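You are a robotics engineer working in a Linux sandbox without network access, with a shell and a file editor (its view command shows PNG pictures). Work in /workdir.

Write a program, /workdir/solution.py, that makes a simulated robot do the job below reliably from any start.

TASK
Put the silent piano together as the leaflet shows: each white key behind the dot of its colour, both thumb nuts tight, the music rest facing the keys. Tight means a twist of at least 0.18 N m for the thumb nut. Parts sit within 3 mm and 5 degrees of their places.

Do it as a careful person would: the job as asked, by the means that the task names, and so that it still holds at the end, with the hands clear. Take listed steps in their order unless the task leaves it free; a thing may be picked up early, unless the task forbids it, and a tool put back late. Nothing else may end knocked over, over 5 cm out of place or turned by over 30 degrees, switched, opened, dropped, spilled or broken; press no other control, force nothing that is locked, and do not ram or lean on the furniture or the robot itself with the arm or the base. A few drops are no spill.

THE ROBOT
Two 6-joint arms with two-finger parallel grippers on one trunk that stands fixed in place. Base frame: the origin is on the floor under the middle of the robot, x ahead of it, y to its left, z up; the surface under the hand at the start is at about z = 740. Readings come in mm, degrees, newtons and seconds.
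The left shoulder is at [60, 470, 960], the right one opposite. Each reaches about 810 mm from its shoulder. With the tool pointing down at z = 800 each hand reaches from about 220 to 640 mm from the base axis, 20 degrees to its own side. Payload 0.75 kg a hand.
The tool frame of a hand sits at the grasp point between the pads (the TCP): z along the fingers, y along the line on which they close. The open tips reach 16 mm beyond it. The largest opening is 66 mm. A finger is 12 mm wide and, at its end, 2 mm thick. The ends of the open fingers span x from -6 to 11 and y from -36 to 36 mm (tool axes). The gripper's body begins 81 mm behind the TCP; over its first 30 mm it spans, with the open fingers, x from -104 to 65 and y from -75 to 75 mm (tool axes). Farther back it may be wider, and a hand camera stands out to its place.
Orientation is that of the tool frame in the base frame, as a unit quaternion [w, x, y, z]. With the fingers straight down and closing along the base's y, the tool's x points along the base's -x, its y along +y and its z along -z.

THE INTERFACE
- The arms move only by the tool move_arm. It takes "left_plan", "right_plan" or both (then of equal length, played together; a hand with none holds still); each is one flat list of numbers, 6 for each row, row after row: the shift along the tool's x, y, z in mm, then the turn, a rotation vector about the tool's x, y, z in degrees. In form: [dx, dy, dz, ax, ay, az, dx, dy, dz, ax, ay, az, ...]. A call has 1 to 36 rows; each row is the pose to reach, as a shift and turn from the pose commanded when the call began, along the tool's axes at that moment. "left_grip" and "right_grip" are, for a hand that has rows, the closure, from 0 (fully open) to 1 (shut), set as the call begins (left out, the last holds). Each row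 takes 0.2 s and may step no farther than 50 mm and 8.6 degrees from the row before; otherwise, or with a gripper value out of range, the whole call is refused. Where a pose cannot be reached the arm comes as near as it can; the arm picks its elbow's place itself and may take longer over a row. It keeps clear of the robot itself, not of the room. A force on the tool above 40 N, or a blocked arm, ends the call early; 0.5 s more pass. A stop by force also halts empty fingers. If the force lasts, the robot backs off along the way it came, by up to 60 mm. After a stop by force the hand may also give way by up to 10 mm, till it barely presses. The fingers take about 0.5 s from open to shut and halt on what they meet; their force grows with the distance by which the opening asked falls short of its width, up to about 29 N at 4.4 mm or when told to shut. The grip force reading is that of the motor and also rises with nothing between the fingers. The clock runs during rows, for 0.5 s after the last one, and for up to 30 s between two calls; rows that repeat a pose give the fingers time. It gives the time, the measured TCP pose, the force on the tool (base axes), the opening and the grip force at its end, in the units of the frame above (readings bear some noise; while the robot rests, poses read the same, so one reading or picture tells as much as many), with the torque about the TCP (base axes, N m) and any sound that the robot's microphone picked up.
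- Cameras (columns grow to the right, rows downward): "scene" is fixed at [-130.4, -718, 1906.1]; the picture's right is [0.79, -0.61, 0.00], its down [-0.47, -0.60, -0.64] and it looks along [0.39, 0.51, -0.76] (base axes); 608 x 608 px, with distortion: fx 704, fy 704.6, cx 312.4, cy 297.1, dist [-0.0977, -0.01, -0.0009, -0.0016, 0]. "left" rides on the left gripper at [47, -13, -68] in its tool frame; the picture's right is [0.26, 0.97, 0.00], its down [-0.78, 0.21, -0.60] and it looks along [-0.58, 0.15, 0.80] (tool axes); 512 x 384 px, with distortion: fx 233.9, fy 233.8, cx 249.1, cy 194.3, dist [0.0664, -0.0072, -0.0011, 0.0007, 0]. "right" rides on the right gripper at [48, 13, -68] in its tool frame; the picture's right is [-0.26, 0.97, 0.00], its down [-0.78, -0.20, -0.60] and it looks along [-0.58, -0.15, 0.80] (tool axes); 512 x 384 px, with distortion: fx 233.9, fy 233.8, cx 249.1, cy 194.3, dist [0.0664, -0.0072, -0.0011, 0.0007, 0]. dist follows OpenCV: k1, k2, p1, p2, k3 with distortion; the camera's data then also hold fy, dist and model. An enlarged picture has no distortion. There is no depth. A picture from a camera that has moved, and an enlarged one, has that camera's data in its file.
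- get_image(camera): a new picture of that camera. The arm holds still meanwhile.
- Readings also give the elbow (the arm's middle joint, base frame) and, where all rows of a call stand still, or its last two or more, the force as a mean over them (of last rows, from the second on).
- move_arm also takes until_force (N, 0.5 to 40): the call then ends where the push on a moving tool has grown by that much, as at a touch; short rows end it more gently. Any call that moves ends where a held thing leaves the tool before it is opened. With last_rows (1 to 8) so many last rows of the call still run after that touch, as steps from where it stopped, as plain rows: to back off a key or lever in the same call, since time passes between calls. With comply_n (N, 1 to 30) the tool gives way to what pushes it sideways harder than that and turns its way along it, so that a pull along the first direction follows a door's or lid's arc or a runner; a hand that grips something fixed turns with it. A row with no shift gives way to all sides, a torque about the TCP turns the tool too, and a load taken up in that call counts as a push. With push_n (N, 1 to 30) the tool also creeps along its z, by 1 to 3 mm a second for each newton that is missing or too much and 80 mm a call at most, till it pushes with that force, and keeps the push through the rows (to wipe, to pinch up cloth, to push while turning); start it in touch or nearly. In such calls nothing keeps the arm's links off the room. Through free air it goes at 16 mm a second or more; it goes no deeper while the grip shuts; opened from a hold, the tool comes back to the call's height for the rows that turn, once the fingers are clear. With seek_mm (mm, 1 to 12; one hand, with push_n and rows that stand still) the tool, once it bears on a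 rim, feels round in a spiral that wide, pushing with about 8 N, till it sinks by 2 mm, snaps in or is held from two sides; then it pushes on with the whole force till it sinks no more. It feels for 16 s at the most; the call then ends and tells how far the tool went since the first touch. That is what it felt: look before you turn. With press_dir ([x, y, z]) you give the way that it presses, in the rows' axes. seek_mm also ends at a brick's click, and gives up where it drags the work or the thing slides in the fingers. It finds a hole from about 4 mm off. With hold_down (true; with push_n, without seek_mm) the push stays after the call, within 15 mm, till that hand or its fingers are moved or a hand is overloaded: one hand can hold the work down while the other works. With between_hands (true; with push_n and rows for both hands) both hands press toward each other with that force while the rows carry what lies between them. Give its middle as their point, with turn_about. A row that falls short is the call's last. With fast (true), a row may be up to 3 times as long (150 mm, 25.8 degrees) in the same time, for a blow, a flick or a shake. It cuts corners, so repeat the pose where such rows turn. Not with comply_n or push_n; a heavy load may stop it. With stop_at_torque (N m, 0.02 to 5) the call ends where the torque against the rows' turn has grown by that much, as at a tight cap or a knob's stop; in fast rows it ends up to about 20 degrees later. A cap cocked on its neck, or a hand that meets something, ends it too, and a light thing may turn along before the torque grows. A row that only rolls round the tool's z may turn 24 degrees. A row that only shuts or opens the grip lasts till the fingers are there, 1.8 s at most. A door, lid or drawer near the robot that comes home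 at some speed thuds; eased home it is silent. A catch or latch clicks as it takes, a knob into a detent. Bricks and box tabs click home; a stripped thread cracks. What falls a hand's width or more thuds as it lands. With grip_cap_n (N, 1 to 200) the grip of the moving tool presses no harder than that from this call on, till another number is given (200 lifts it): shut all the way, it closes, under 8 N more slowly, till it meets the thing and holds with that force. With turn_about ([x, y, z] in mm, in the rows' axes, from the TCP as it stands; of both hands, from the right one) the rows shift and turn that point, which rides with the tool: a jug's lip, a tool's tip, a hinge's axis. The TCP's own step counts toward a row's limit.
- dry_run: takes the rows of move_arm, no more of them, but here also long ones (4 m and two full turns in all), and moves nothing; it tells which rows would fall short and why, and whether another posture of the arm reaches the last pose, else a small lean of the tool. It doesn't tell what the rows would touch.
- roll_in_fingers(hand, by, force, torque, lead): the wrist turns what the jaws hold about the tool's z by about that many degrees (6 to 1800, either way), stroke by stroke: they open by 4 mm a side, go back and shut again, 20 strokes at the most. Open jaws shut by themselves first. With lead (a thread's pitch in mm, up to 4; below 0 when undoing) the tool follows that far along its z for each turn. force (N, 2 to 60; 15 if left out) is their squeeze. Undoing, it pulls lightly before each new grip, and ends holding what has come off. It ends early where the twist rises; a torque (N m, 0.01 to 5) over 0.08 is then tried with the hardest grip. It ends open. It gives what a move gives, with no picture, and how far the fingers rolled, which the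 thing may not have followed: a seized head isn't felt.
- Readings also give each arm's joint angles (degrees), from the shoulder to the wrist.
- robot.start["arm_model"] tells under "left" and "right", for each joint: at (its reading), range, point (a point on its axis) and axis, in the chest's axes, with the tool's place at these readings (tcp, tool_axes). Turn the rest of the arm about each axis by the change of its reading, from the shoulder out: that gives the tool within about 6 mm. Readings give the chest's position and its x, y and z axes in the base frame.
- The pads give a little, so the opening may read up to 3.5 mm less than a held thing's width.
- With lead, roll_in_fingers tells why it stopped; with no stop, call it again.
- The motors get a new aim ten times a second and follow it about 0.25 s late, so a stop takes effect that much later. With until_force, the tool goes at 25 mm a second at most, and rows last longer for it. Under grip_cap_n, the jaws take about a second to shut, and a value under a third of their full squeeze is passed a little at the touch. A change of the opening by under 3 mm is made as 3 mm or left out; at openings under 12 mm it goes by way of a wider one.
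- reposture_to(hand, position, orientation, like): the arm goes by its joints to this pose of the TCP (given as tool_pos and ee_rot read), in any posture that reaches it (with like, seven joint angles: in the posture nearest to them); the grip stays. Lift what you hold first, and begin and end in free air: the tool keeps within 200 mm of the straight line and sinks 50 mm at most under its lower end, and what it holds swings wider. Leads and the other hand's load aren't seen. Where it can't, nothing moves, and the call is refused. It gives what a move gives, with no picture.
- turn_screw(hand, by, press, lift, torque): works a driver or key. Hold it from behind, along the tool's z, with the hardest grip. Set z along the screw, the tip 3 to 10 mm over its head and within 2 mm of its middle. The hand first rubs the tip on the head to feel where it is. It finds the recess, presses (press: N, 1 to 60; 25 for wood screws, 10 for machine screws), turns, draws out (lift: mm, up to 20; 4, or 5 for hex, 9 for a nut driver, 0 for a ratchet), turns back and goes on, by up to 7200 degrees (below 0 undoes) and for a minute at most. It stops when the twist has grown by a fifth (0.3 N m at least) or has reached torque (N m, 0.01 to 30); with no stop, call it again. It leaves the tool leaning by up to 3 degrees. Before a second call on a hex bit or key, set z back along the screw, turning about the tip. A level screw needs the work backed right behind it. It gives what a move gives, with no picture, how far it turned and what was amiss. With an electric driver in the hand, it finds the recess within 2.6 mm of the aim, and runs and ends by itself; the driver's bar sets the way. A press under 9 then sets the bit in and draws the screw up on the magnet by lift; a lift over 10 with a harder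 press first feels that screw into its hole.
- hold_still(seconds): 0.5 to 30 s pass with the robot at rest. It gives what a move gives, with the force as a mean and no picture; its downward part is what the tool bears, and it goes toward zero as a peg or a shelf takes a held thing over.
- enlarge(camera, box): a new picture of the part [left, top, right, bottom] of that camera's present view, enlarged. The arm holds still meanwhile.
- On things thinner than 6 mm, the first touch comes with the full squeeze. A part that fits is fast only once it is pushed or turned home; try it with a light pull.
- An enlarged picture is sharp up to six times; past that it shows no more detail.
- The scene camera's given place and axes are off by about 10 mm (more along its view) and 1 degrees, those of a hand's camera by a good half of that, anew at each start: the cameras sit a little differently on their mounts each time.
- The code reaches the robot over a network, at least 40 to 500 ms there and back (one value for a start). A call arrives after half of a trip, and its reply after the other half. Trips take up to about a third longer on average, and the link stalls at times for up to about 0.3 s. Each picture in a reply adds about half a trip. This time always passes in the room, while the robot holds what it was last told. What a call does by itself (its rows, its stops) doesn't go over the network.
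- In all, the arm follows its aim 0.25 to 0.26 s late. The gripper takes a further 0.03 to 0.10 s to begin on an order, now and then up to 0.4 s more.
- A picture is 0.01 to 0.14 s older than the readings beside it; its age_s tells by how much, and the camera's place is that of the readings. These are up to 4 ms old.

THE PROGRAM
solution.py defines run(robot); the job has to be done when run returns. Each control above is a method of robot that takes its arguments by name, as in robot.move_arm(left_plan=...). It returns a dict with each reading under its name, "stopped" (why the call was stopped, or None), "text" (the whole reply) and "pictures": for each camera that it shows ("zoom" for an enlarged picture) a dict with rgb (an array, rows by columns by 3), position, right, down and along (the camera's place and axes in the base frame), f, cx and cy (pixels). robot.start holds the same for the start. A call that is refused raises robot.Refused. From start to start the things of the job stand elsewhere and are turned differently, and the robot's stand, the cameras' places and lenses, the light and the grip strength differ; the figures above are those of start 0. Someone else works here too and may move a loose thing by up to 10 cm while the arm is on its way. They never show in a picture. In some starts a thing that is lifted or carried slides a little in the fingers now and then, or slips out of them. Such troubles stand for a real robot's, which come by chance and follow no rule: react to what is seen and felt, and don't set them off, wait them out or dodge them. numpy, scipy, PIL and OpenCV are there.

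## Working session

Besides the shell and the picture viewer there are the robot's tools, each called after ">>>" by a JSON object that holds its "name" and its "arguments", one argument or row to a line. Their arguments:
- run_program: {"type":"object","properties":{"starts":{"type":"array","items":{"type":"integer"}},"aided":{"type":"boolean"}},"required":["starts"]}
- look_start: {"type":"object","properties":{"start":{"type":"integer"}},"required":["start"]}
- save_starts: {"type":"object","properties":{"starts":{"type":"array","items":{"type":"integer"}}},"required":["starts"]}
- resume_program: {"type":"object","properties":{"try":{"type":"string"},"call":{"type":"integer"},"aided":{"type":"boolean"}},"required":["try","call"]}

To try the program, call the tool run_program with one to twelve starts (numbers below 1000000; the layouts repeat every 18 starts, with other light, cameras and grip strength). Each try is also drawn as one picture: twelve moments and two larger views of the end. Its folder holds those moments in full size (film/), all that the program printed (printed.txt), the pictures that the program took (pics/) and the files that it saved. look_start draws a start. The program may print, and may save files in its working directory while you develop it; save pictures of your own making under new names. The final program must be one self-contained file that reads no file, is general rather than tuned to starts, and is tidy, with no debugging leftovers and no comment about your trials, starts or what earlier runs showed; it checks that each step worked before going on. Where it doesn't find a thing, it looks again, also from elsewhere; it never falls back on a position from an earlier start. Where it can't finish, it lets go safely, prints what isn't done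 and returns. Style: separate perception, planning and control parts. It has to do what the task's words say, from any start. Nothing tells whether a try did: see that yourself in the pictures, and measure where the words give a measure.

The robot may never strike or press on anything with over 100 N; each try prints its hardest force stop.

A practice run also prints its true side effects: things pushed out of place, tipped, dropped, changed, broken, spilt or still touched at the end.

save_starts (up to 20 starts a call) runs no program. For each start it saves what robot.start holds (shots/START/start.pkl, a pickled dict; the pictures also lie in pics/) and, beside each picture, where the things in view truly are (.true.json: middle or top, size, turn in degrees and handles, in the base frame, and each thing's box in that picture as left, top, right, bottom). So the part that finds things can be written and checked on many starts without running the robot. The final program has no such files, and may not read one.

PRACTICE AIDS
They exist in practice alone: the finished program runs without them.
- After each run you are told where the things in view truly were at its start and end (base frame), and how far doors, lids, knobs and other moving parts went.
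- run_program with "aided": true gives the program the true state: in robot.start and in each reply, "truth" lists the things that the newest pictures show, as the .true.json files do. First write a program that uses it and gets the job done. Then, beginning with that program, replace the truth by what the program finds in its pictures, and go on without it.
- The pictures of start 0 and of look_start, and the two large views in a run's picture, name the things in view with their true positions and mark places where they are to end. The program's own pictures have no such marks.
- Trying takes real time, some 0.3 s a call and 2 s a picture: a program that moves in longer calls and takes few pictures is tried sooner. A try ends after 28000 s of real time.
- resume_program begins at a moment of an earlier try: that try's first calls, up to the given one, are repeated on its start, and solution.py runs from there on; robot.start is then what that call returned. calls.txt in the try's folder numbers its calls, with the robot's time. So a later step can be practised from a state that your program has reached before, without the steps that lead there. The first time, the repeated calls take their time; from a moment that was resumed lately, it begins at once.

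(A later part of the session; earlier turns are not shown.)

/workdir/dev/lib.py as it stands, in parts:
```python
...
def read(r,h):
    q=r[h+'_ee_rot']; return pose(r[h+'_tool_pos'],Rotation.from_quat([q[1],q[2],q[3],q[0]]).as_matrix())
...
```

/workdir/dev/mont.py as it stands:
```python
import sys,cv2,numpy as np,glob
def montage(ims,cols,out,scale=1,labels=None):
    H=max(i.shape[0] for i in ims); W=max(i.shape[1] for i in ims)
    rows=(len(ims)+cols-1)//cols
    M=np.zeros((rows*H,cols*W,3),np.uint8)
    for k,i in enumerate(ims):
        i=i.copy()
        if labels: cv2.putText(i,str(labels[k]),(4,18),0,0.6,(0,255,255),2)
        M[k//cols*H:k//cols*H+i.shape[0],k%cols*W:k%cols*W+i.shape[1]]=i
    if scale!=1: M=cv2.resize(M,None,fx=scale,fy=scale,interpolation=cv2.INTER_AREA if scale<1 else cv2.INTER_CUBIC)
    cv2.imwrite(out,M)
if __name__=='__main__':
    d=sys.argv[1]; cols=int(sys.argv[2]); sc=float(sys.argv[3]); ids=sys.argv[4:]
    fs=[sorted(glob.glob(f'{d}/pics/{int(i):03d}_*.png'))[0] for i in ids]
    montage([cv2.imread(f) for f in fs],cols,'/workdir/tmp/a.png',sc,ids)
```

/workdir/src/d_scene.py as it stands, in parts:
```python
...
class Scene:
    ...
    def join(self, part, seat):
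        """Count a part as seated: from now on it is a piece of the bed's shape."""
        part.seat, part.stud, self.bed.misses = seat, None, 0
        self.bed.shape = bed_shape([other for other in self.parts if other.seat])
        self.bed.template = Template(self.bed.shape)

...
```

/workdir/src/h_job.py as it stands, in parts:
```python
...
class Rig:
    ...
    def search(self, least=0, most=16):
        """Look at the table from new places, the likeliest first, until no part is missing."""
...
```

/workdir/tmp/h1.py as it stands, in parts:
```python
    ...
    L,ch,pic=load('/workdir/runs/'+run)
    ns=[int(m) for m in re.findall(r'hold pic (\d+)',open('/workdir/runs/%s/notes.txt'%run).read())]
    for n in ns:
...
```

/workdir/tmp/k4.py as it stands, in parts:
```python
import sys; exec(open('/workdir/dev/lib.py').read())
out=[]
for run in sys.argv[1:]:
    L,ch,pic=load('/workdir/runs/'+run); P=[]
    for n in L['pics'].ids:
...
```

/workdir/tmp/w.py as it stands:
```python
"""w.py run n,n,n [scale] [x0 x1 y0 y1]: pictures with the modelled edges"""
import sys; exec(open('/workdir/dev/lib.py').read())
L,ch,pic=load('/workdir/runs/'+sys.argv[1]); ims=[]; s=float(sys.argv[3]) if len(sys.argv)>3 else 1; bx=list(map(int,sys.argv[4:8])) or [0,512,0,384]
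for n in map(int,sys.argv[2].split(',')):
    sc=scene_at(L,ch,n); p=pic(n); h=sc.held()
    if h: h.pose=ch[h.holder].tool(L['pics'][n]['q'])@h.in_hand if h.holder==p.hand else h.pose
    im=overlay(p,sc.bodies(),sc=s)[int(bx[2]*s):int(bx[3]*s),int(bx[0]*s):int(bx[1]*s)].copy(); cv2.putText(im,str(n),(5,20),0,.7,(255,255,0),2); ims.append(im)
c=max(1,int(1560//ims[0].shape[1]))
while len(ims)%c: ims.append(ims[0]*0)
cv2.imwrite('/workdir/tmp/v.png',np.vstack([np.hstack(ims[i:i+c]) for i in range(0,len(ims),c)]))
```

```bash
cd /workdir && python3 tmp/w.py 021_start63 133,134,135,137 1.5
```

```text
(no output)
```

View /workdir/tmp/v.png

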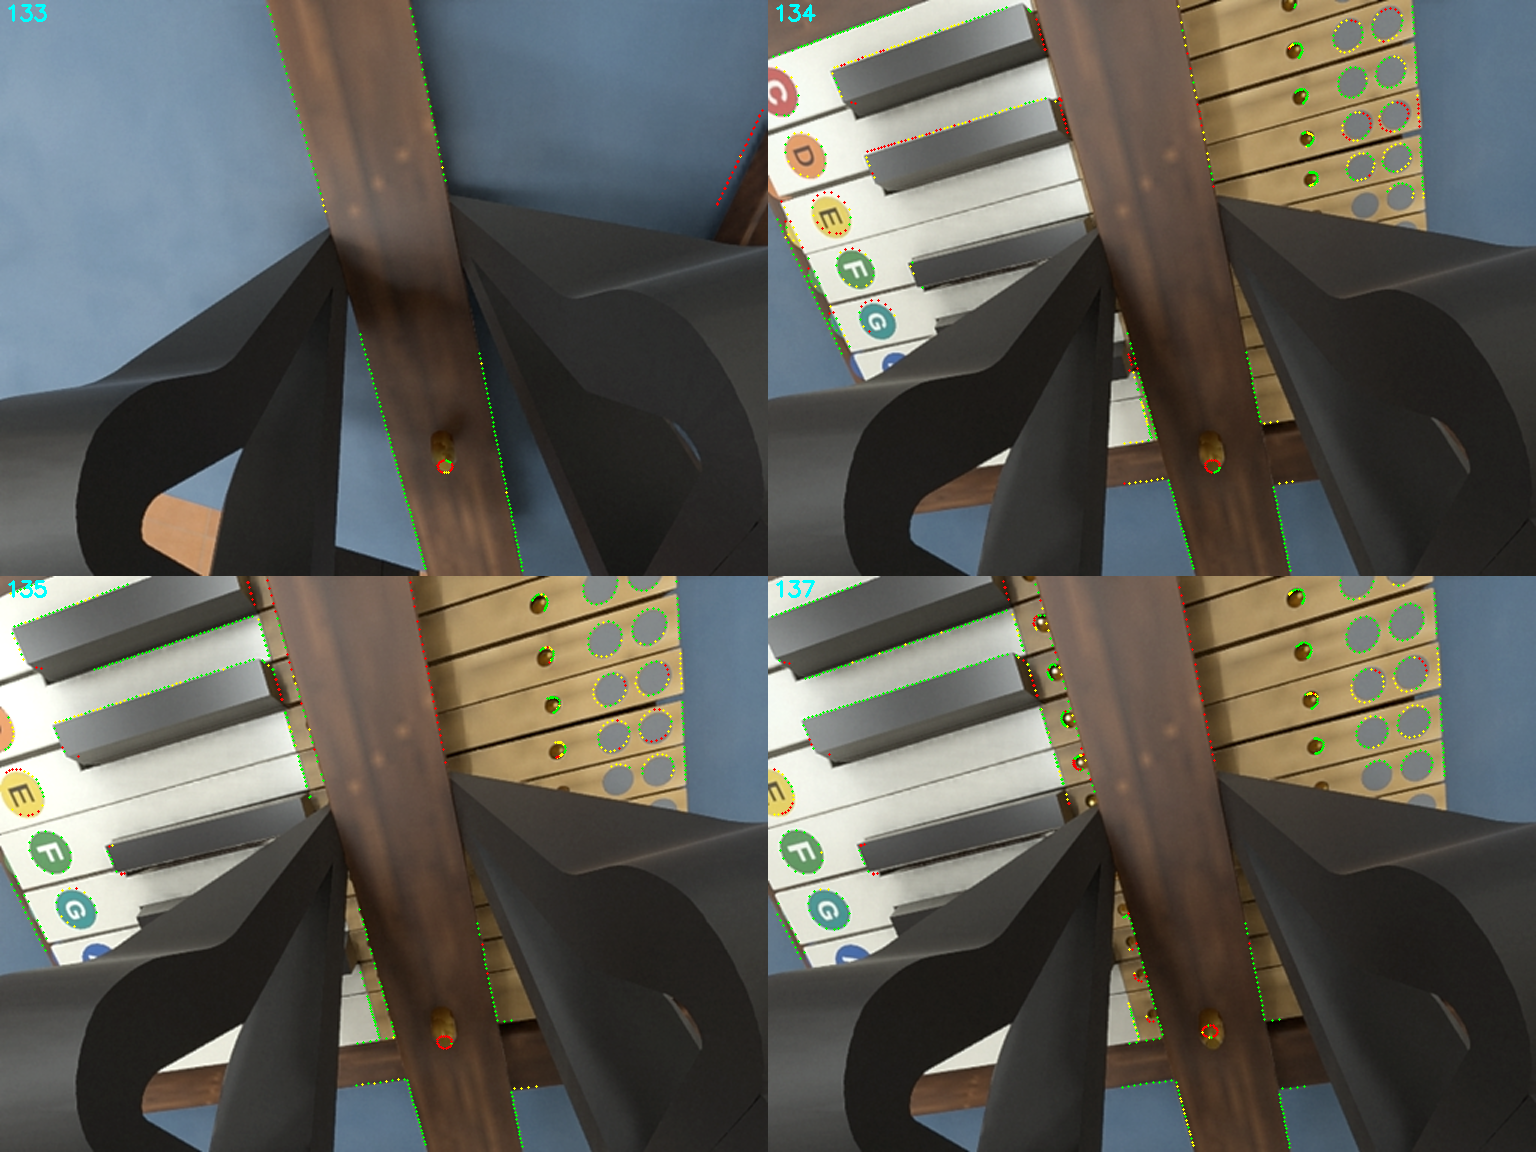

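```bash
cd /workdir && cat > tmp/k7.py <<'E'
import sys,re; exec(open('/workdir/dev/lib.py').read())
for run in sys.argv[1:]:
    txt=open('/workdir/runs/'+run+'/notes.txt').read().split('\n'); cur=None; out=[]
    for l in txt:
        m=re.search(r'(FETCH|HAND OVER) (\w+ \w+)',l)
        if m: cur=m.group(2); first=True
        m=re.search(r'hold pic (\d+) \[(.*?)\]',l)
        if m:
            v=np.array(m.group(2).split(),float)
            if np.abs(v[:3]).max()>1.8 or np.abs(v[3:]).max()>2: out.append('%s %s%s %s'%(cur[:6],m.group(1),'F' if first else '',v.round(0).astype(int).tolist()))
            first=False
    print(run[-2:],'; '.join(out).replace(', ',','))
E
python3 tmp/k7.py 021_start{59,61,62,63,73,75,76,77,79,80,81,97} | cut -c1-700
```

```text
59 green  19 [0,0,-3,0,0,1]; black  109F [2,-2,4,-1,0,1]
61 black  108 [0,0,-1,-2,0,0]; black  120 [2,-2,3,1,-2,0]; black  124 [-1,2,4,4,0,1]
62 pink k 63 [0,-1,-1,-2,0,0]
63 key ra 135 [3,0,0,0,-1,0]; thumb  167 [0,-2,0,3,0,0]
73 
75 pink k 78 [0,0,5,3,0,0]
76 yellow 58 [0,0,1,3,0,0]; teal k 88 [1,0,2,2,0,-1]
77 blue k 35 [0,0,1,2,0,0]; red ke 42 [0,1,3,4,0,0]; red ke 43 [0,1,3,4,0,0]; key ra 142 [4,0,-1,0,0,0]; key ra 144 [-3,0,2,0,1,1]
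79 black  110F [-1,3,-4,-1,0,0]; black  137F [-1,3,-4,0,0,0]; black  141 [0,1,-2,0,0,0]
80 black  108 [0,0,-2,0,0,0]; black  117 [0,0,-3,0,0,0]
81 key ra 134 [-3,0,0,0,0,0]
97 red ke 59 [0,0,1,3,0,0]; red ke 60 [0,1,1,2,0,0]; pink k 75F [0,2,2,1,0,0]; black  84 [0,-1,-6,-6,0,0]; black  85 [0,0,-2,-2,0,0]; black  86 [0,-3,3,-1,0,0]; black  87 [0,-1,-2,-2,0,0]; black  88 [0,0,2,1,0,0]; black  115F [-1,3,-4,0,0,1]; black  144F [-1,3,-4,-1,0,0]; black  145 [1,-4,0,-1,0,-1]; key ra 153 [-1,0,2,1,2,0]; key ra 154 [1,0,-3,0,-1,0]; key ra 155 [0,0,-1,0,-2,0]; thumb  165 [1,0,-3,0,-4,0]
```

```bash
cd /workdir && grep -B6 -A14 "hold pic 110 " runs/021_start79/notes.txt | grep -v "bed pic" | cut -c1-190; python3 tmp/w.py 021_start79 109,110,111,113,114,115 1
```

```text
[352 702]   confirm black key pic 108 [-0.99  0.2  -0.32 -0.    0.02 -0.03] 156/0.99
[352 702] FETCH black key right 0,-52,12/38 yaw90 cost 2.6 at [ 536.66 -279.83] 
[354 706]   confirm black key pic 109 [ 0.07 -0.07  0.33 -0.   -0.01  0.08] 66/0.65 64/0.65 73/0.66 66/0.65 22/0.15 22/0.75 57/0.53 56/0.44 3/0.03 29/0.19
[355 709]   ease [-2.2   0.94  0.33  0.26  0.28  0.01] dq [ 0.03 -0.17  0.43  0.27  0.13 -0.11] [-1  1 -1  1 -1 -1]
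[356 711]   ease [-1.11  0.52 -0.35 -0.01  0.23  0.23] dq [ 0.07  0.04 -0.01 -0.16  0.21  0.08] [-1  1 -1  1 -1 -1]
[357 712]   grip 0.0 -> 11.6
[359 714]   hold pic 110 [-0.92  2.97 -4.26 -0.58 -0.05  0.45] 45/0.71 45/0.74 45/0.74 45/0.74 41/0.46 45/0.74 54/0.95
[359 714] INSERT black key [23.5 20.  23.5] lift 6.5 q [  58.   63.   46.  -41.   56. -105.]
[362 728]   hold pic 111 [-0. -0. -0.  0. -0. -0.] 7/0.15 29/0.15 29/0.15 33/0.59 0/0.00 37/0.79 29/0.15 6/0.15 33/0.61
[362 728]   offsets [-2.52 -1.58 35.2  -2.92 -1.58 35.39]
[363 732]   ease [ 0.86 -0.32  0.44 -0.02 -0.12 -0.12] dq [-0.04  0.07 -0.17 -0.11  0.11  0.05] [ 1  1  1 -1 -1  1]
[364 734]   ease [ 1.01  0.69  0.88  0.11 -0.25  0.03] dq [-0.01  0.11 -0.29 -0.18 -0.03  0.05] [ 1  1  1 -1 -1  1]
[365 737]   ease [-0.57  0.49 -0.56  0.3   0.    0.33] dq [-0.01 -0.3   0.73 -0.04 -0.76  0.16] [ 1  1  1 -1 -1  1]
[366 740]   ease [ 0.33 -1.62 -1.99 -0.4   0.02 -0.29] dq [-0.02  0.27 -0.17 -0.17  0.39  0.11] [ 1  1  1 -1 -1  1]
[367 740]   hold pic 112 [ 0. -0.  0. -0.  0.  0.] 35/0.46 35/0.46 34/0.59 37/0.69 34/0.59 36/0.59 34/0.59 30/0.15 32/0.44
[367 740]   offsets [ 2.25 -0.02 19.75  2.75 -0.02 19.72]
[368 745]   ease [ 0.04  0.79 -0.17  0.23  0.05  0.43] dq [-0.06 -0.16  0.34  0.15 -0.6  -0.23] [ 1  1  1 -1 -1  1]
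[369 747]   ease [-0.99 -1.18 -2.28 -0.49  0.18 -0.27] dq [ 0.08  0.28 -0.2  -0.02  0.56  0.03] [ 1  1  1 -1 -1  1]
[370 750]   ease [-0.91 -0.15 -2.06 -0.36  0.2  -0.02] dq [ 0.08  0.32 -0.33  0.13  0.39 -0.22] [ 1  1  1 -1 -1  1]
```

View /workdir/tmp/v.png

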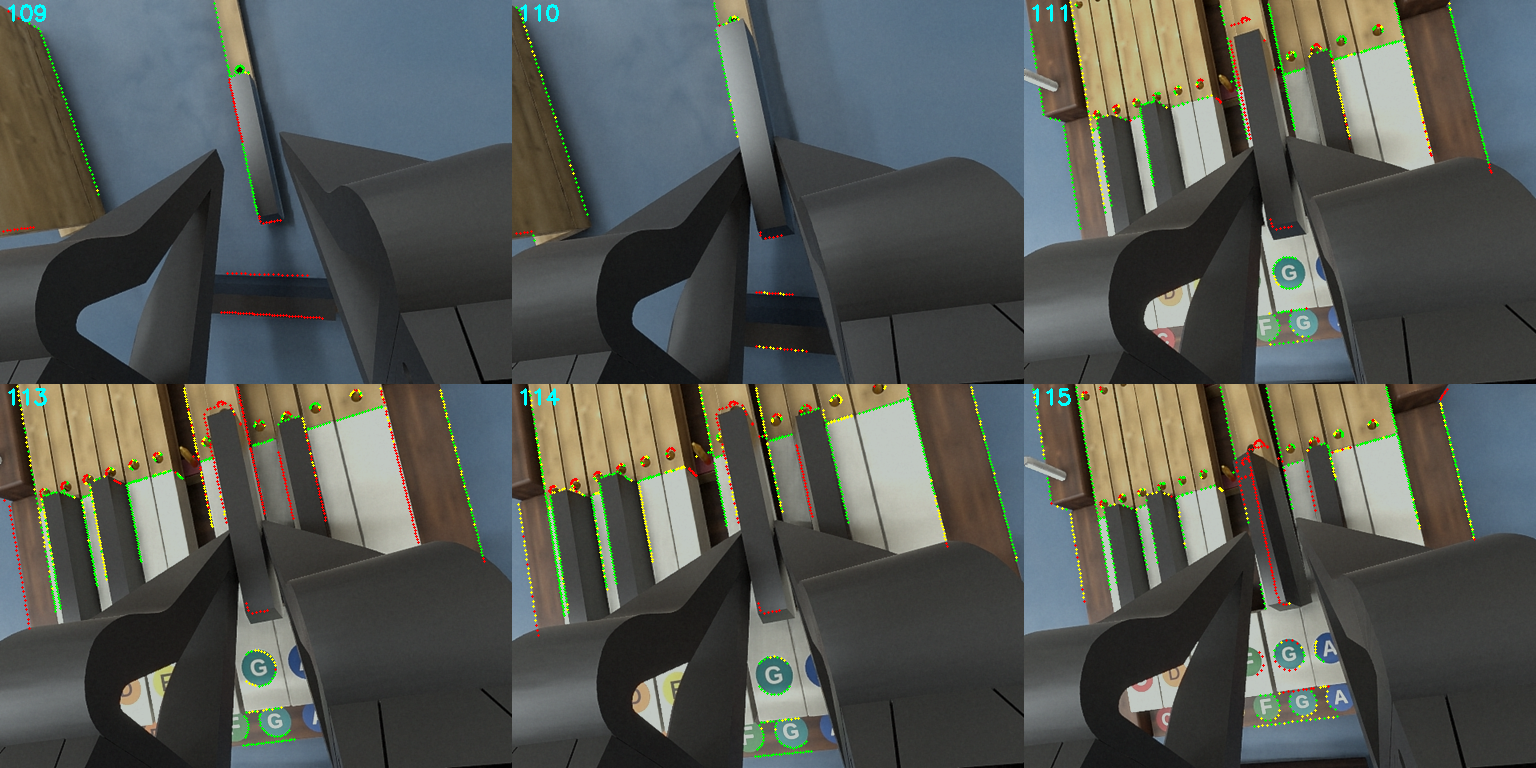

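```bash
cd /workdir && ls && wc -l src/*.py && cat build.sh && ls tries 2>/dev/null | tail -30
```

```text
__pycache__
build.sh
cache
dev
pics
runs
shots
solution.py
src
start0
tmp
   220 src/a_geometry.py
   375 src/b_parts.py
   375 src/c_fit.py
   499 src/d_scene.py
   175 src/e_plan.py
   333 src/f_moves.py
   189 src/g_arm.py
   129 src/h_job.py
   596 src/i_job.py
  2891 total
#!/bin/sh
# ./build.sh [experiment]  -> solution.py
cd /workdir; cat src/*.py > solution.py
if [ -n "$1" ]; then cat dev/trace.py dev/$1.py >> solution.py; fi
python3 -m py_compile solution.py
```

```bash
cd /workdir && cp -r src tmp/src_v13 && sync && cat src/i_job.py
```

```text
# ======================================================================
# Control: turning a thumb nut
# ======================================================================

class Screwing:
    """Turns a nut down its stud, stroke by stroke. The hand swings about the stud, so it may lean to reach it."""

    TWIST, TIGHT, PLENTY = 0.28, 0.25, 0.33
    PITCH, THREAD_START, STUD_END = 1.0, 6.5, 8.0
    HOP, NEARLY_DOWN = 7.0, 1.5

    def __init__(self, scene, arm, nut, seat):
        self.scene, self.arm, self.nut, self.seat = scene, arm, nut, seat
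        self.hold = turn("z", yaw_of(arm.tool() @ inverse(nut.grasp.hold))) @ nut.grasp.hold
        self.firm_hold = self.hold if nut.grasp.tilt else self.hold @ shift(x=-3.0)
        self.home = apply(scene.bed.pose @ seat.pose, (0, 0, 0))
        low, high = stroke_range(arm.chain, Relief(scene), pose(self.home), self.hold)
        self.stroke = np.clip((high - low) // 30 * 30, 30, 300)
        self.end = min(low + (high - low - self.stroke) / 2, max(low, -LEAST_STROKE))
        self.height, self.correction, self.pull = self.THREAD_START, np.zeros(3), np.zeros(3)
        self.idle_torques = None

    def grip_point(self):
        return (self.arm.tool() @ inverse(self.hold))[:3, 3]

    def angle(self):
        return self.end - 30 + (yaw_of(self.arm.tool() @ inverse(self.hold)) - self.end + 30) % 360

    def tool_at(self, point, angle):
        return pose(point) @ turn("z", angle) @ self.hold

    def swing(self, centre, by, move, fast, **options):
        """Swing the hand about the upright through `centre`; it shifts by `move` early on."""
        start = pose(-centre) @ self.arm.goal()
        fractions = np.linspace(0, 1, int(abs(by) / (24 if fast else 8)) + 2)[1:]
        self.arm.sweep([pose(centre + move * min(3 * f, 1)) @ turn("z", f * by) @ start for f in fractions], fast=fast, **options)

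    def centre(self):
        return (self.arm.goal() @ inverse(self.hold))[:3, 3]

    def twist(self, centre, by, move=np.zeros(3), fast=False):
        """Turn the nut clockwise; tells whether its twist stopped the hand."""
        try:
            self.swing(centre, by, move + UP * self.PITCH * by / 360, fast, stop_at_torque=self.TWIST)
        except Stopped:
            return True
        return False

    def held_at(self):
        """Where the nut in the fingers is seen to be, from its seat, in the base's axes."""
        picture = self.arm.picture()
        self.scene.measure_hold(picture, self.nut)
        self.scene.follow_bed(picture)
        return (self.nut.pose - self.scene.bed.pose @ self.seat.pose)[:3, 3]

    def comes_off(self):
        """Try with a light pull whether the nut is still free of the thread; if it isn't, the hand goes back down."""
        down = self.arm.goal()
        self.arm.rise(14.0, 3.0)
        if self.held_at()[2] > self.STUD_END + 3.5:
            return True
        self.arm.slide(down, 3.0)
        return False

    def start(self):
        """Set the held nut, which hovers over the stud, on the thread and give it a first stroke."""
        arm, nut = self.arm, self.nut
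        height = self.seat.offsets(self.scene.bed.pose, arm.tool() @ nut.in_hand)[0, 2]
        nut.holder, nut.stud = None, self.seat
        arm.slide(raised(arm.goal(), self.THREAD_START - 2.5 - height), 2.0)
        for rubs in range(3):
            at = self.held_at()
            if at[2] + max(np.hypot(*at[:2]) - 1.0, 0) < self.STUD_END - 0.7 + 0.4 * rubs:
                break
            if rubs < 2:
                arm.rub(shift(*np.clip(-at[:2], -3, 3)) @ arm.goal())
            elif self.comes_off():
                nut.holder, nut.stud = arm.hand, None
                raise Trouble("the thumb nut didn't go on its stud")
        self.twist((arm.goal() @ nut.in_hand)[:3, 3], self.end)

    def sight(self):
        """Correct the nut's height on the stud by a picture; tells whether that showed it."""
        height = self.scene.height_on_stud(self.arm.picture(), self.nut, self.height)
        if height is not None:
            self.height = max((self.height + height) / 2, 0.0)
        return height is not None

    def nut_point(self):
        return apply(self.scene.bed.pose @ self.seat.pose, self.height * UP)

    def hover(self):
        """The posture from which the work can be taken up again."""
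        return self.arm.chain.joints(self.tool_at(self.nut_point() + HOVER * UP, self.end + self.stroke))

    def regrip(self):
        """Swing back with open fingers and bring them around the nut anew, learning how far the arm lands off."""
        arm, start = self.arm, self.end + self.stroke
        arm.grip(NUT_CLEAR)
        astray = np.linalg.norm((self.grip_point() - self.nut_point())[:2]) > 6
        if astray:
            arm.rise(20.0)
            self.sight()
        if start - self.angle() > 5:
            self.swing(self.grip_point(), start - self.angle(), self.HOP * UP, fast=self.nut.grasp.tilt == 0)
        for height, allowed in ((20.0 if astray else self.HOP, 2.0), (20.0, 2.5), (20.0, 3.5)):
            point = self.nut_point()
            arm.ease(self.tool_at(point + self.correction, start), height)
            miss = self.grip_point() - point
            self.correction = np.clip(self.correction - 0.5 * miss, -4, 4) if miss[2] < arm.BLOCKED else self.correction / 2
            self.sight()
            if np.abs(self.grip_point() - self.nut_point()).max() < allowed:
                return
        raise Trouble("the fingers didn't get around the thumb nut")

    def squeeze(self):
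        self.arm.grip(0.0)
        if abs(self.arm.opening - NUT_SIZE + 1) > 2.5:
            raise Trouble("the fingers didn't close on the thumb nut")

    def turn_on(self):
        """One stroke, steered so that it doesn't drag the bed. Tells whether the nut's twist stopped it.

        A nut that is nearly down is taken in the middle of the pads, so that its twist can't prise it out of them.
        """
        self.hold = self.firm_hold if self.height < self.NEARLY_DOWN else self.hold
        self.regrip()
        self.squeeze()
        before, angle = self.grip_point(), self.angle()
        far_to_go = self.nut.grasp.tilt == 0 and self.height > self.NEARLY_DOWN + self.PITCH * self.stroke / 360
        stopped = self.twist(self.centre(), -self.stroke, self.pull, far_to_go)
        dragged, lead = self.grip_point() - before, self.PITCH * (angle - self.angle()) / 360
        if not stopped:
            homeward = np.clip((self.home - self.nut_point()) * (0.2, 0.2, 0), -1, 1)
            self.pull = np.clip(self.pull + 0.5 * (homeward - lead * UP - dragged), -3, 3)
            self.scene.bed.pose = shift(*dragged[:2] / 2) @ self.scene.bed.pose
        self.height = max(self.height - lead, 0.0)
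        return stopped

    def feel(self):
        """Yields the torque about the upright after each of a few small steps."""
        centre = self.centre()
        for _ in range(int(min(self.stroke, 42) // 6)):
            with suppress(Stopped):
                self.swing(centre, -6, np.zeros(3), fast=False)
            yield self.arm.moment[2]

    def twist_taken(self):
        """The twist that the nut takes: what small steps need with it, beyond what they need with open fingers."""
        if self.idle_torques is None:
            self.regrip()
            self.idle_torques = list(self.feel())
        self.regrip()
        self.squeeze()
        most = 0.0
        for torque, idle in zip(self.feel(), self.idle_torques):
            most = max(most, torque - idle)
            if most > self.PLENTY:
                break
        return most

    def tighten(self):
        """Go on until the nut is down and takes the wanted twist, or has had the fingers slip round it for two turns.

        Returns the twist that it was last felt to take.
        """
        unchecked = slipped = 0
        for _ in range(int(4200 / self.stroke)):
            stopped = self.turn_on()
            unchecked += self.stroke * (self.height < 0.8)
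            if self.height < self.NEARLY_DOWN and (stopped or unchecked >= 240):
                slipped += max(unchecked, 120) * (self.height < 0.5)
                twist, unchecked = self.twist_taken(), 0
                if twist > self.TIGHT or slipped > 900:
                    return twist
        raise Trouble("the thumb nut doesn't get tight")


# ======================================================================
# Control: handling the parts
# ======================================================================

class Job(Rig):
    """Fits the parts one after the other, checking each move by sight."""

    CAPTURE = {"white": 1.1, "black": 1.0, "rail": 1.2, "nut": 0.8, "rest": 0.9}
    PECKS = ((0.0, -0.5), (1.8, -0.5), (-1.8, -0.5), (0.0, -2.2), (0.0, 1.3), (3.5, -0.5), (-3.5, -0.5))
    SEATED = 2.5
    MOST_BED_MOVES = 7

    def __init__(self, robot):
        super().__init__(robot)
        self.screwing = self.home = None
        self.bed_moves = Counter()

    def survey(self):
        super().survey()
        self.home = level(self.scene.bed.pose)

    def close_on(self, arm, part, grasp):
        """Bring the open fingers beside a part and shut them on it."""
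        tool, outward, correction = grasp.tool(part.pose), part.pose[:3, :3] @ grasp.outward, np.zeros(3)
        for height, allowed in ((25.0, 2.2), (14.0, 2.8), (14.0, 4.5)):
            arm.ease(pose(correction) @ tool, height, outward)
            miss = (arm.tool() - tool)[:3, 3]
            if np.linalg.norm(miss) < allowed and abs(miss @ outward) < 3.3:
                break
            correction -= np.clip(0.4 * miss, -1.5, 1.5)
        else:
            raise Trouble(f"the fingers didn't get beside the {part.name}")
        arm.grip(0.0)
        if not -4.5 < arm.opening - grasp.width < 2.5:
            if arm.opening < 1.0 and part.loose():
                part.lose()
            arm.grip(grasp.opening)
            raise Trouble(f"the fingers didn't close on the {part.name}")
        across_pads = to_vector(inverse(arm.tool()) @ tool) * (1, 0, 1, 0, 1, 0)
        part.holder, part.grasp, part.in_hand, part.misses = arm.hand, grasp, from_vector(across_pads) @ inverse(grasp.hold), 0
        part.failures[arm.hand, grasp] -= 1

    def fetch(self, pick):
        """Take a part from where it lies and see how it sits in the fingers."""
        scene, part, grasp, arm = self.scene, pick.part, pick.grasp, self.arms[pick.hand]
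        planned = part.pose
        part.failures[arm.hand, grasp] += 1
        self.travel(arm, arm.chain.joints(grasp.tool(planned, HOVER)), grasp.opening)
        picture = arm.picture()
        scene.confirm(picture, part)
        within_reach = arm.chain.slack(arm.chain.joints(grasp.tool(part.pose))) > 0
        if max(gap(planned, part.pose)) > 6 or not within_reach or scene.watch(picture, but=part):
            part.failures[arm.hand, grasp] -= 0.8
            raise Trouble(f"the {part.name} or its neighbour has moved")
        part.last_pose = part.pose
        self.close_on(arm, part, grasp)
        arm.rise(16.0 if part.flat() else HOVER)
        scene.measure_hold(arm.picture(), part)

    def hand_over(self, part):
        """Pass a part that is held by a side or its bottom to the other hand, a step toward turning it upright."""
        scene, giver, held = self.scene, self.arms[part.holder], part.grasp
        plan = Planner(scene).exchange(part, Hold(giver.hand, held, inverse(part.in_hand), 0.0))
        if plan.pose is None or part.misses >= TRIES_PER_HOLD:
            part.misses += 1
            return self.set_down(part, part.last_pose)
        taker, grasp = self.arms[plan.hand], plan.grasp
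        part.misses += 1
        part.failures[taker.hand, grasp] += 1
        self.travel(giver, giver.chain.joints(plan.pose @ inverse(part.in_hand)))
        scene.measure_hold(giver.picture(), part)
        way_out = pose(STANDOFF * part.pose[:3, :3] @ held.outward) @ giver.goal()
        self.go(taker, taker.chain.joints(grasp.tool(part.pose, STANDOFF)), grasp.opening + 14)
        try:
            taker.slide(grasp.tool(part.pose, HOVER + 10))
            scene.sight_offered(taker.picture(), part)
            self.close_on(taker, part, grasp)
        except Trouble:
            taker.grip(grasp.opening + 14)
            taker.slide(grasp.tool(part.pose, STANDOFF))
            raise
        giver.grip(held.opening + 10)
        giver.slide(way_out)
        self.park(giver)
        scene.measure_hold(taker.picture(), part)

    def let_go(self, arm, part):
        part.pose, part.holder = arm.tool() @ part.in_hand, None
        arm.grip(part.grasp.release)
        arm.rise(HOVER)

    def set_down(self, part, spot):
        """Lay the held part on the table. If it doesn't come to lie flat there, look what is in the way."""
        scene, arm = self.scene, self.arms[part.holder]
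        part.failures[arm.hand, part.grasp] += part.misses
        part.relays += 1
        scene.bad_spots.append(apply(spot, part.shape.middle))
        self.travel(arm, arm.chain.joints(raised(spot, 14.0) @ inverse(part.in_hand)))
        arm.slide(raised(spot, -1.0) @ inverse(part.in_hand), 4.0)
        self.let_go(arm, part)
        part.pose = level(part.pose) if stands_flat(spot) else part.pose
        with suppress(Trouble):
            scene.confirm(arm.picture(), part)
        if part.pose is None or (stands_flat(spot) and not part.flat()):
            for picture in self.views_of(part.shape.padded(60, 40), spot, 1):
                scene.review(picture)
            raise Trouble(f"the {part.name} doesn't lie as it was put down")
        scene.bad_spots.pop()

    def sight_on_bed(self, arm, part):
        picture = arm.picture()
        self.scene.measure_hold(picture, part)
        self.scene.follow_bed(picture)

    def align(self, arm, part, seat):
        """Bring a part's holes just above their pins."""
        bed, tolerance, correction = self.scene.bed, self.CAPTURE[part.kind], np.zeros(3)

        def miss():
            offsets = seat.offsets(bed.pose, arm.tool() @ part.in_hand)
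            return max(np.linalg.norm(offsets[:, :2], axis=1).max(), np.abs(offsets[:, 2] - seat.depth - 4).max() / 3)

        for attempt in range(3):
            for again in range(4):
                tool = raised(seat.nearest(bed.pose, arm.tool() @ part.in_hand), seat.depth + 4) @ inverse(part.in_hand)
                arm.ease(pose(correction) @ tool, 20.0 if part.kind == "black" else 12.0)
                if miss() < tolerance * (1 + 0.1 * again):
                    break
                correction += 0.25 * np.clip((tool - arm.tool())[:3, 3], -2, 2)
            self.sight_on_bed(arm, part)
            if miss() < tolerance * (1.3 + 0.3 * attempt):
                return
        raise Trouble(f"the {part.name} doesn't come over its pins")

    def lower(self, arm, part, delivery):
        """Take a part down over its pins. While it lands on something, it is pressed only lightly and rubbed toward its place."""
        bed, seat = self.scene.bed, delivery.seat
        height, correction = max(min(seat.depth - 8, seat.depth / 2), delivery.lift), np.zeros(3)
        arm.slide(raised(arm.goal(), height - seat.depth - 4), 3.5)
        for rubs in range(5):
            self.sight_on_bed(arm, part)
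            goal, offsets = seat.nearest(bed.pose, part.pose), seat.offsets(bed.pose, part.pose)
            aside = np.abs(offsets[:, :2]).max()
            if offsets[:, 2].max() + np.ptp(offsets[:, 2]) < seat.depth - 3.5 and aside < 5:
                return arm.slide(pose(-correction) @ raised(arm.goal(), delivery.lift - height), 3.5)
            if aside > 4.5 or rubs == 4:
                raise Trouble(f"the {part.name} didn't go over its pins")
            height = max(height - 1, delivery.lift)
            correction -= goal[:3, :2] @ np.clip(offsets[:, :2].mean(0), -1.5, 1.5)
            arm.slide(pose(correction) @ raised(goal, height) @ inverse(part.in_hand), 3.5)
            arm.rub(arm.goal(), 2.0 + 0.4 * rubs)

    def peck(self, arm, part, seat):
        """Try a part that is held too high above its holes to be rubbed at one place after another, until it sinks freely.

        It may have slid in the fingers unseen, so the pins' tops count as being where it has landed the highest.
        """
        untried, stops, sinking, slack = list(self.PECKS), {}, seat.depth - 1.6, 2.8
        while untried:
            landing = max(stops.values(), default=-np.inf)
            place = next((place for place, stop in stops.items() if stop < landing - sinking + slack), None) or untried.pop(0)
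            self.align(arm, part, seat.moved(*place, 6.0))
            top = arm.tool()[2, 3]
            above_pins = seat.offsets(self.scene.bed.pose, part.pose)[:, 2].mean() - seat.depth
            bottom = max(top - above_pins, landing) - sinking
            arm.slide(raised(arm.goal(), bottom - top), 3.5)
            stops[place] = arm.tool()[2, 3]
            if stops[place] < bottom + slack:
                return
        raise Trouble(f"the {part.name} didn't go over its pins")

    def insert(self, part, delivery):
        """Lower the held part over its pins and leave it there."""
        scene, seat, arm = self.scene, delivery.seat, self.arms[part.holder]
        part.misses += 1
        self.travel(arm, arm.chain.joints(raised(delivery.pose, seat.depth + 18) @ inverse(part.in_hand)))
        self.sight_on_bed(arm, part)
        if part.kind == "rest":
            self.peck(arm, part, seat)
        elif part.kind == "nut":
            self.align(arm, part, seat)
            self.screwing = Screwing(scene, arm, part, seat)
            self.screwing.start()
            return self.finish_nut()
        else:
            self.align(arm, part, seat)
            self.lower(arm, part, delivery)
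        self.let_go(arm, part)
        self.settle(arm, part, seat)

    def height_in_seat(self, arm, part, seat):
        """How high a part stands on its pins, seen from where the hand is or else from farther off."""
        height = self.scene.above_seat(arm.picture(), part, seat)
        for picture in self.views_of(part.shape, part.pose, 2) if height is None else ():
            height = self.scene.above_seat(picture, part, seat)
            if height is not None:
                break
        if height is None or height > seat.depth - 3:
            raise Trouble(f"the {part.name} isn't on its pins")
        return height

    def settle(self, arm, part, seat):
        """See that a part has sunk to its seat, and press it home with shut fingers if it hasn't."""
        for presses in range(3):
            height = self.height_in_seat(arm, part, seat)
            if height < self.SEATED + presses:
                return self.scene.join(part, seat)
            tool = seat.nearest(self.scene.bed.pose, part.pose) @ part.touch(part.grasp)
            self.travel(arm, arm.chain.joints(raised(tool, height + 18)))
            arm.grip(0.0)
            arm.ease(tool, height + 8)
            arm.rise(25.0, **arm.closure(part.grasp.opening))
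        raise Trouble(f"the {part.name} doesn't sink to its seat")

    def finish_nut(self):
        arm, nut = self.screwing.arm, self.screwing.nut
        twist = self.screwing.tighten()
        print(f"A thumb nut takes {twist:.2f} N m" + ("." if twist > Screwing.TIGHT else "; it may not be tight."))
        arm.grip(NUT_CLEAR)
        arm.rise(HOVER)
        self.scene.join(nut, nut.stud)

    def resume_nut(self):
        """Go back to a nut that was left on its stud, if it is still there."""
        scene, screwing, nut = self.scene, self.screwing, self.screwing.nut
        self.travel(screwing.arm, screwing.hover(), NUT_CLEAR)
        if not screwing.sight() and screwing.height > screwing.THREAD_START - 1:
            nut.stud = None
            nut.lose()
            raise Trouble("the thumb nut has come off its stud")
        self.finish_nut()

    def drag(self, part):
        """Pull a part out of a tight place with the shut fingertips on its top."""
        hand, tool, move = Planner(self.scene).drag(part)
        arm = self.arms[hand]
        part.relays += 1
        self.travel(arm, arm.chain.joints(raised(tool, 20.0)))
        arm.grip(0.0)
        arm.ease(raised(tool, -3.0), 15.0)
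        arm.slide(pose(move) @ arm.goal(), 5.0)
        arm.rise(HOVER)
        part.pose = pose(move) @ part.pose
        part.lose()
        self.search(most=6)

    def tow(self, arm, goal):
        """Slide the gripped bed toward a goal, in legs that are short until it follows. Tells whether it got there."""
        bed = self.scene.bed
        hold, opening, stride = inverse(level(bed.pose)) @ arm.tool(), arm.opening, 12.0
        for _ in range(24):
            start = bed.pose = level(arm.tool() @ inverse(hold))
            way, twist = (goal - start)[:3, 3], np.clip(wrap(yaw_of(goal) - yaw_of(start)), -2, 2)
            if np.linalg.norm(way) < 7:
                return True
            if abs(arm.opening - opening) > 2.5 or gap(arm.tool(), arm.chain.tool(arm.q + arm.give))[0] > 60:
                break
            grip = (start @ hold)[:3, 3]
            arm.haul(pose(grip + min(stride, np.linalg.norm(way)) * unit(way) + UP) @ turn("z", twist) @ pose(-grip) @ start @ hold)
            stride = np.clip(3 * np.linalg.norm(arm.tool()[:2, 3] - grip[:2]) - 8, 12, 60)
        return False

    def slide_bed(self, slide):
        """Take hold of the seated rail and slide the bed over the table with it."""
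        scene, arm, grasp = self.scene, self.arms[slide.hand], slide.grasp
        bed, rail = scene.bed, scene.rail
        rail.failures[arm.hand, grasp] += 2
        self.travel(arm, arm.chain.joints(grasp.tool(bed.pose @ rail.seat.pose, HOVER)), grasp.opening)
        scene.follow_bed(arm.picture())
        rail.pose = bed.pose @ rail.seat.pose
        self.close_on(arm, rail, grasp)
        rail.holder, in_hand = None, inverse(arm.tool()) @ bed.pose
        try:
            rail.failures[arm.hand, grasp] -= self.tow(arm, slide.goal)
        finally:
            arm.relax()
            bed.pose, bed.misses = level(arm.tool() @ in_hand), 0
            arm.grip(grasp.opening)
            arm.rise(HOVER)
        scene.follow_bed(arm.picture())

    def bed_move(self, parts):
        """What is to be done first about the bed's place: it comes near for the nuts, and goes back before the rest."""
        kind = parts[0].kind
        if kind not in ("nut", "rest") or self.bed_moves[kind] >= self.MOST_BED_MOVES:
            return None
        planner = SlidePlanner(self.scene)
        plan = planner.toward_hands(parts) if kind == "nut" else planner.homeward(self.home)
        self.bed_moves[kind] += plan is not None
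        return plan

    def check_on_pins(self, part, seat, way):
        """Look from close by at a part that has dropped onto its pins, and see it home."""
        arm, part.grasp = self.arms[way.hand], way.grasp
        part.misses += TRIES_PER_HOLD
        self.travel(arm, arm.chain.joints(way.grasp.tool(part.pose, HOVER)), way.grasp.release)
        self.settle(arm, part, seat)

    def take_up(self, parts):
        """With empty hands: see to a fallen part or a half-turned nut, else fetch the next part."""
        scene, planner = self.scene, Planner(self.scene)
        strays = [part for part in scene.parts if part.loose() and not part.flat()]
        for stray in strays:
            seat = stray in parts and stray.kind != "nut" and stray.misses <= TRIES_PER_HOLD and scene.pinned_seat(stray)
            if seat and (way := planner.inspection(stray)).cost < np.inf:
                return self.check_on_pins(stray, seat, way)
            pick = planner.rescue(stray)
            if pick.hand:
                return self.fetch(pick)
        ready = [part for part in parts if part.loose() and part.flat()]
        on_bed = [stray for stray in strays if scene.bed.covers(apply(stray.pose, stray.shape.points)).any()]
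        if any(part.stud for part in parts):
            return self.resume_nut()
        if on_bed or not ready:
            return self.drag((on_bed or [stray for stray in strays if stray in parts])[0])
        plan = self.bed_move(ready) or planner.next_pick(ready)
        if isinstance(plan, Slide):
            return self.slide_bed(plan)
        self.fetch(plan)
        if plan.spot is not None:
            self.set_down(plan.part, plan.spot)

    def deliver(self, part, due):
        """Get rid of the held part: to the other hand, to the table or, if that is `due`, to its seat."""
        if part.grasp.quarter_turns:
            return self.hand_over(part)
        delivery = Planner(self.scene).delivery(part, due)
        if delivery.seat is not None:
            return self.insert(part, delivery)
        for grasp in part.grasps:
            self.scene.misfits[part.holder, grasp] += 0.5 * part.misses / (1 + gap(grasp.hold, part.grasp.hold)[0] / 30)
        self.set_down(part, delivery.pose)

    def step(self, parts):
        """One move toward seating one of the parts."""
        scene = self.scene
        for wanted in ([scene.bed], parts):
            if all(part.pose is None for part in wanted):
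                self.search()
            if all(part.pose is None for part in wanted):
                raise Trouble(f"the {wanted[0].name} is not to be seen")
        if scene.held() is None:
            self.take_up(parts)
        while scene.held() is not None:
            self.deliver(scene.held(), scene.held() in parts)

    def recover(self):
        """Get clear of the work after a setback, and look for what it has made go missing."""
        scene, part = self.scene, self.scene.held()
        if part is not None:
            arm = self.arms[part.holder]
            arm.grip(0.0)
            if abs(arm.opening - part.grasp.width + 1) > 3.5:
                part.pose = arm.tool() @ part.in_hand
                part.lose()
        elif self.screwing and self.screwing.nut.stud:
            self.screwing.arm.grip(NUT_CLEAR)
        relief = Relief(scene)
        for arm in self.arms.values():
            if relief.room(arm.tool(), hand_points(round(arm.opening))[0]) < HOVER:
                arm.rise(30.0)
        if scene.held() is None:
            self.search(most=6)

    def unseated(self, kind):
        return [part for part in self.scene.parts if part.kind == kind and part.seat is None]

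    def fit_all(self, kind):
        """Seat all parts of a kind, retrying after setbacks."""
        setbacks = 0
        for _ in range(36 + 6 * len(self.unseated(kind))):
            try:
                self.step(self.unseated(kind))
                setbacks = 0
            except Trouble as trouble:
                print(f"Setback: {trouble}.")
                setbacks += 1
                if setbacks > 16:
                    raise
                with suppress(Trouble):
                    self.recover()
            if not self.unseated(kind):
                return
        raise Trouble(f"the {self.unseated(kind)[0].name} doesn't get to its place")

    def withdraw(self):
        """Put down whatever is still held and take the hands clear."""
        with suppress(Trouble):
            self.recover()
        for _ in range(3):
            if self.scene.held() is not None:
                with suppress(Trouble):
                    self.scene.bed.pose = self.scene.bed.last_pose if self.scene.bed.pose is None else self.scene.bed.pose
                    self.deliver(self.scene.held(), due=False)
        if (part := self.scene.held()) is not None:
            arm = self.arms[part.holder]
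            with suppress(Trouble):
                arm.rise(-Relief(self.scene).room(arm.tool() @ part.in_hand, underside(part.shape), wide=False), 4.0)
                self.let_go(arm, part)
        for arm in sorted(self.arms.values(), key=lambda arm: abs(arm.tool()[1, 3])):
            with suppress(Trouble):
                self.park(arm)


def run(robot):
    job = Job(robot)
    try:
        job.survey()
        for kind in STEPS:
            job.fit_all(kind)
    except (Trouble, ArithmeticError, LookupError, ValueError) as trouble:
        left = Counter(part.name for kind in STEPS for part in job.unseated(kind))
        print(f"Stopped: {trouble}. Not fitted: {', '.join(f'{count} x {name}' for name, count in left.items())}.")
    else:
        print("The piano is put together.")
    job.withdraw()
```

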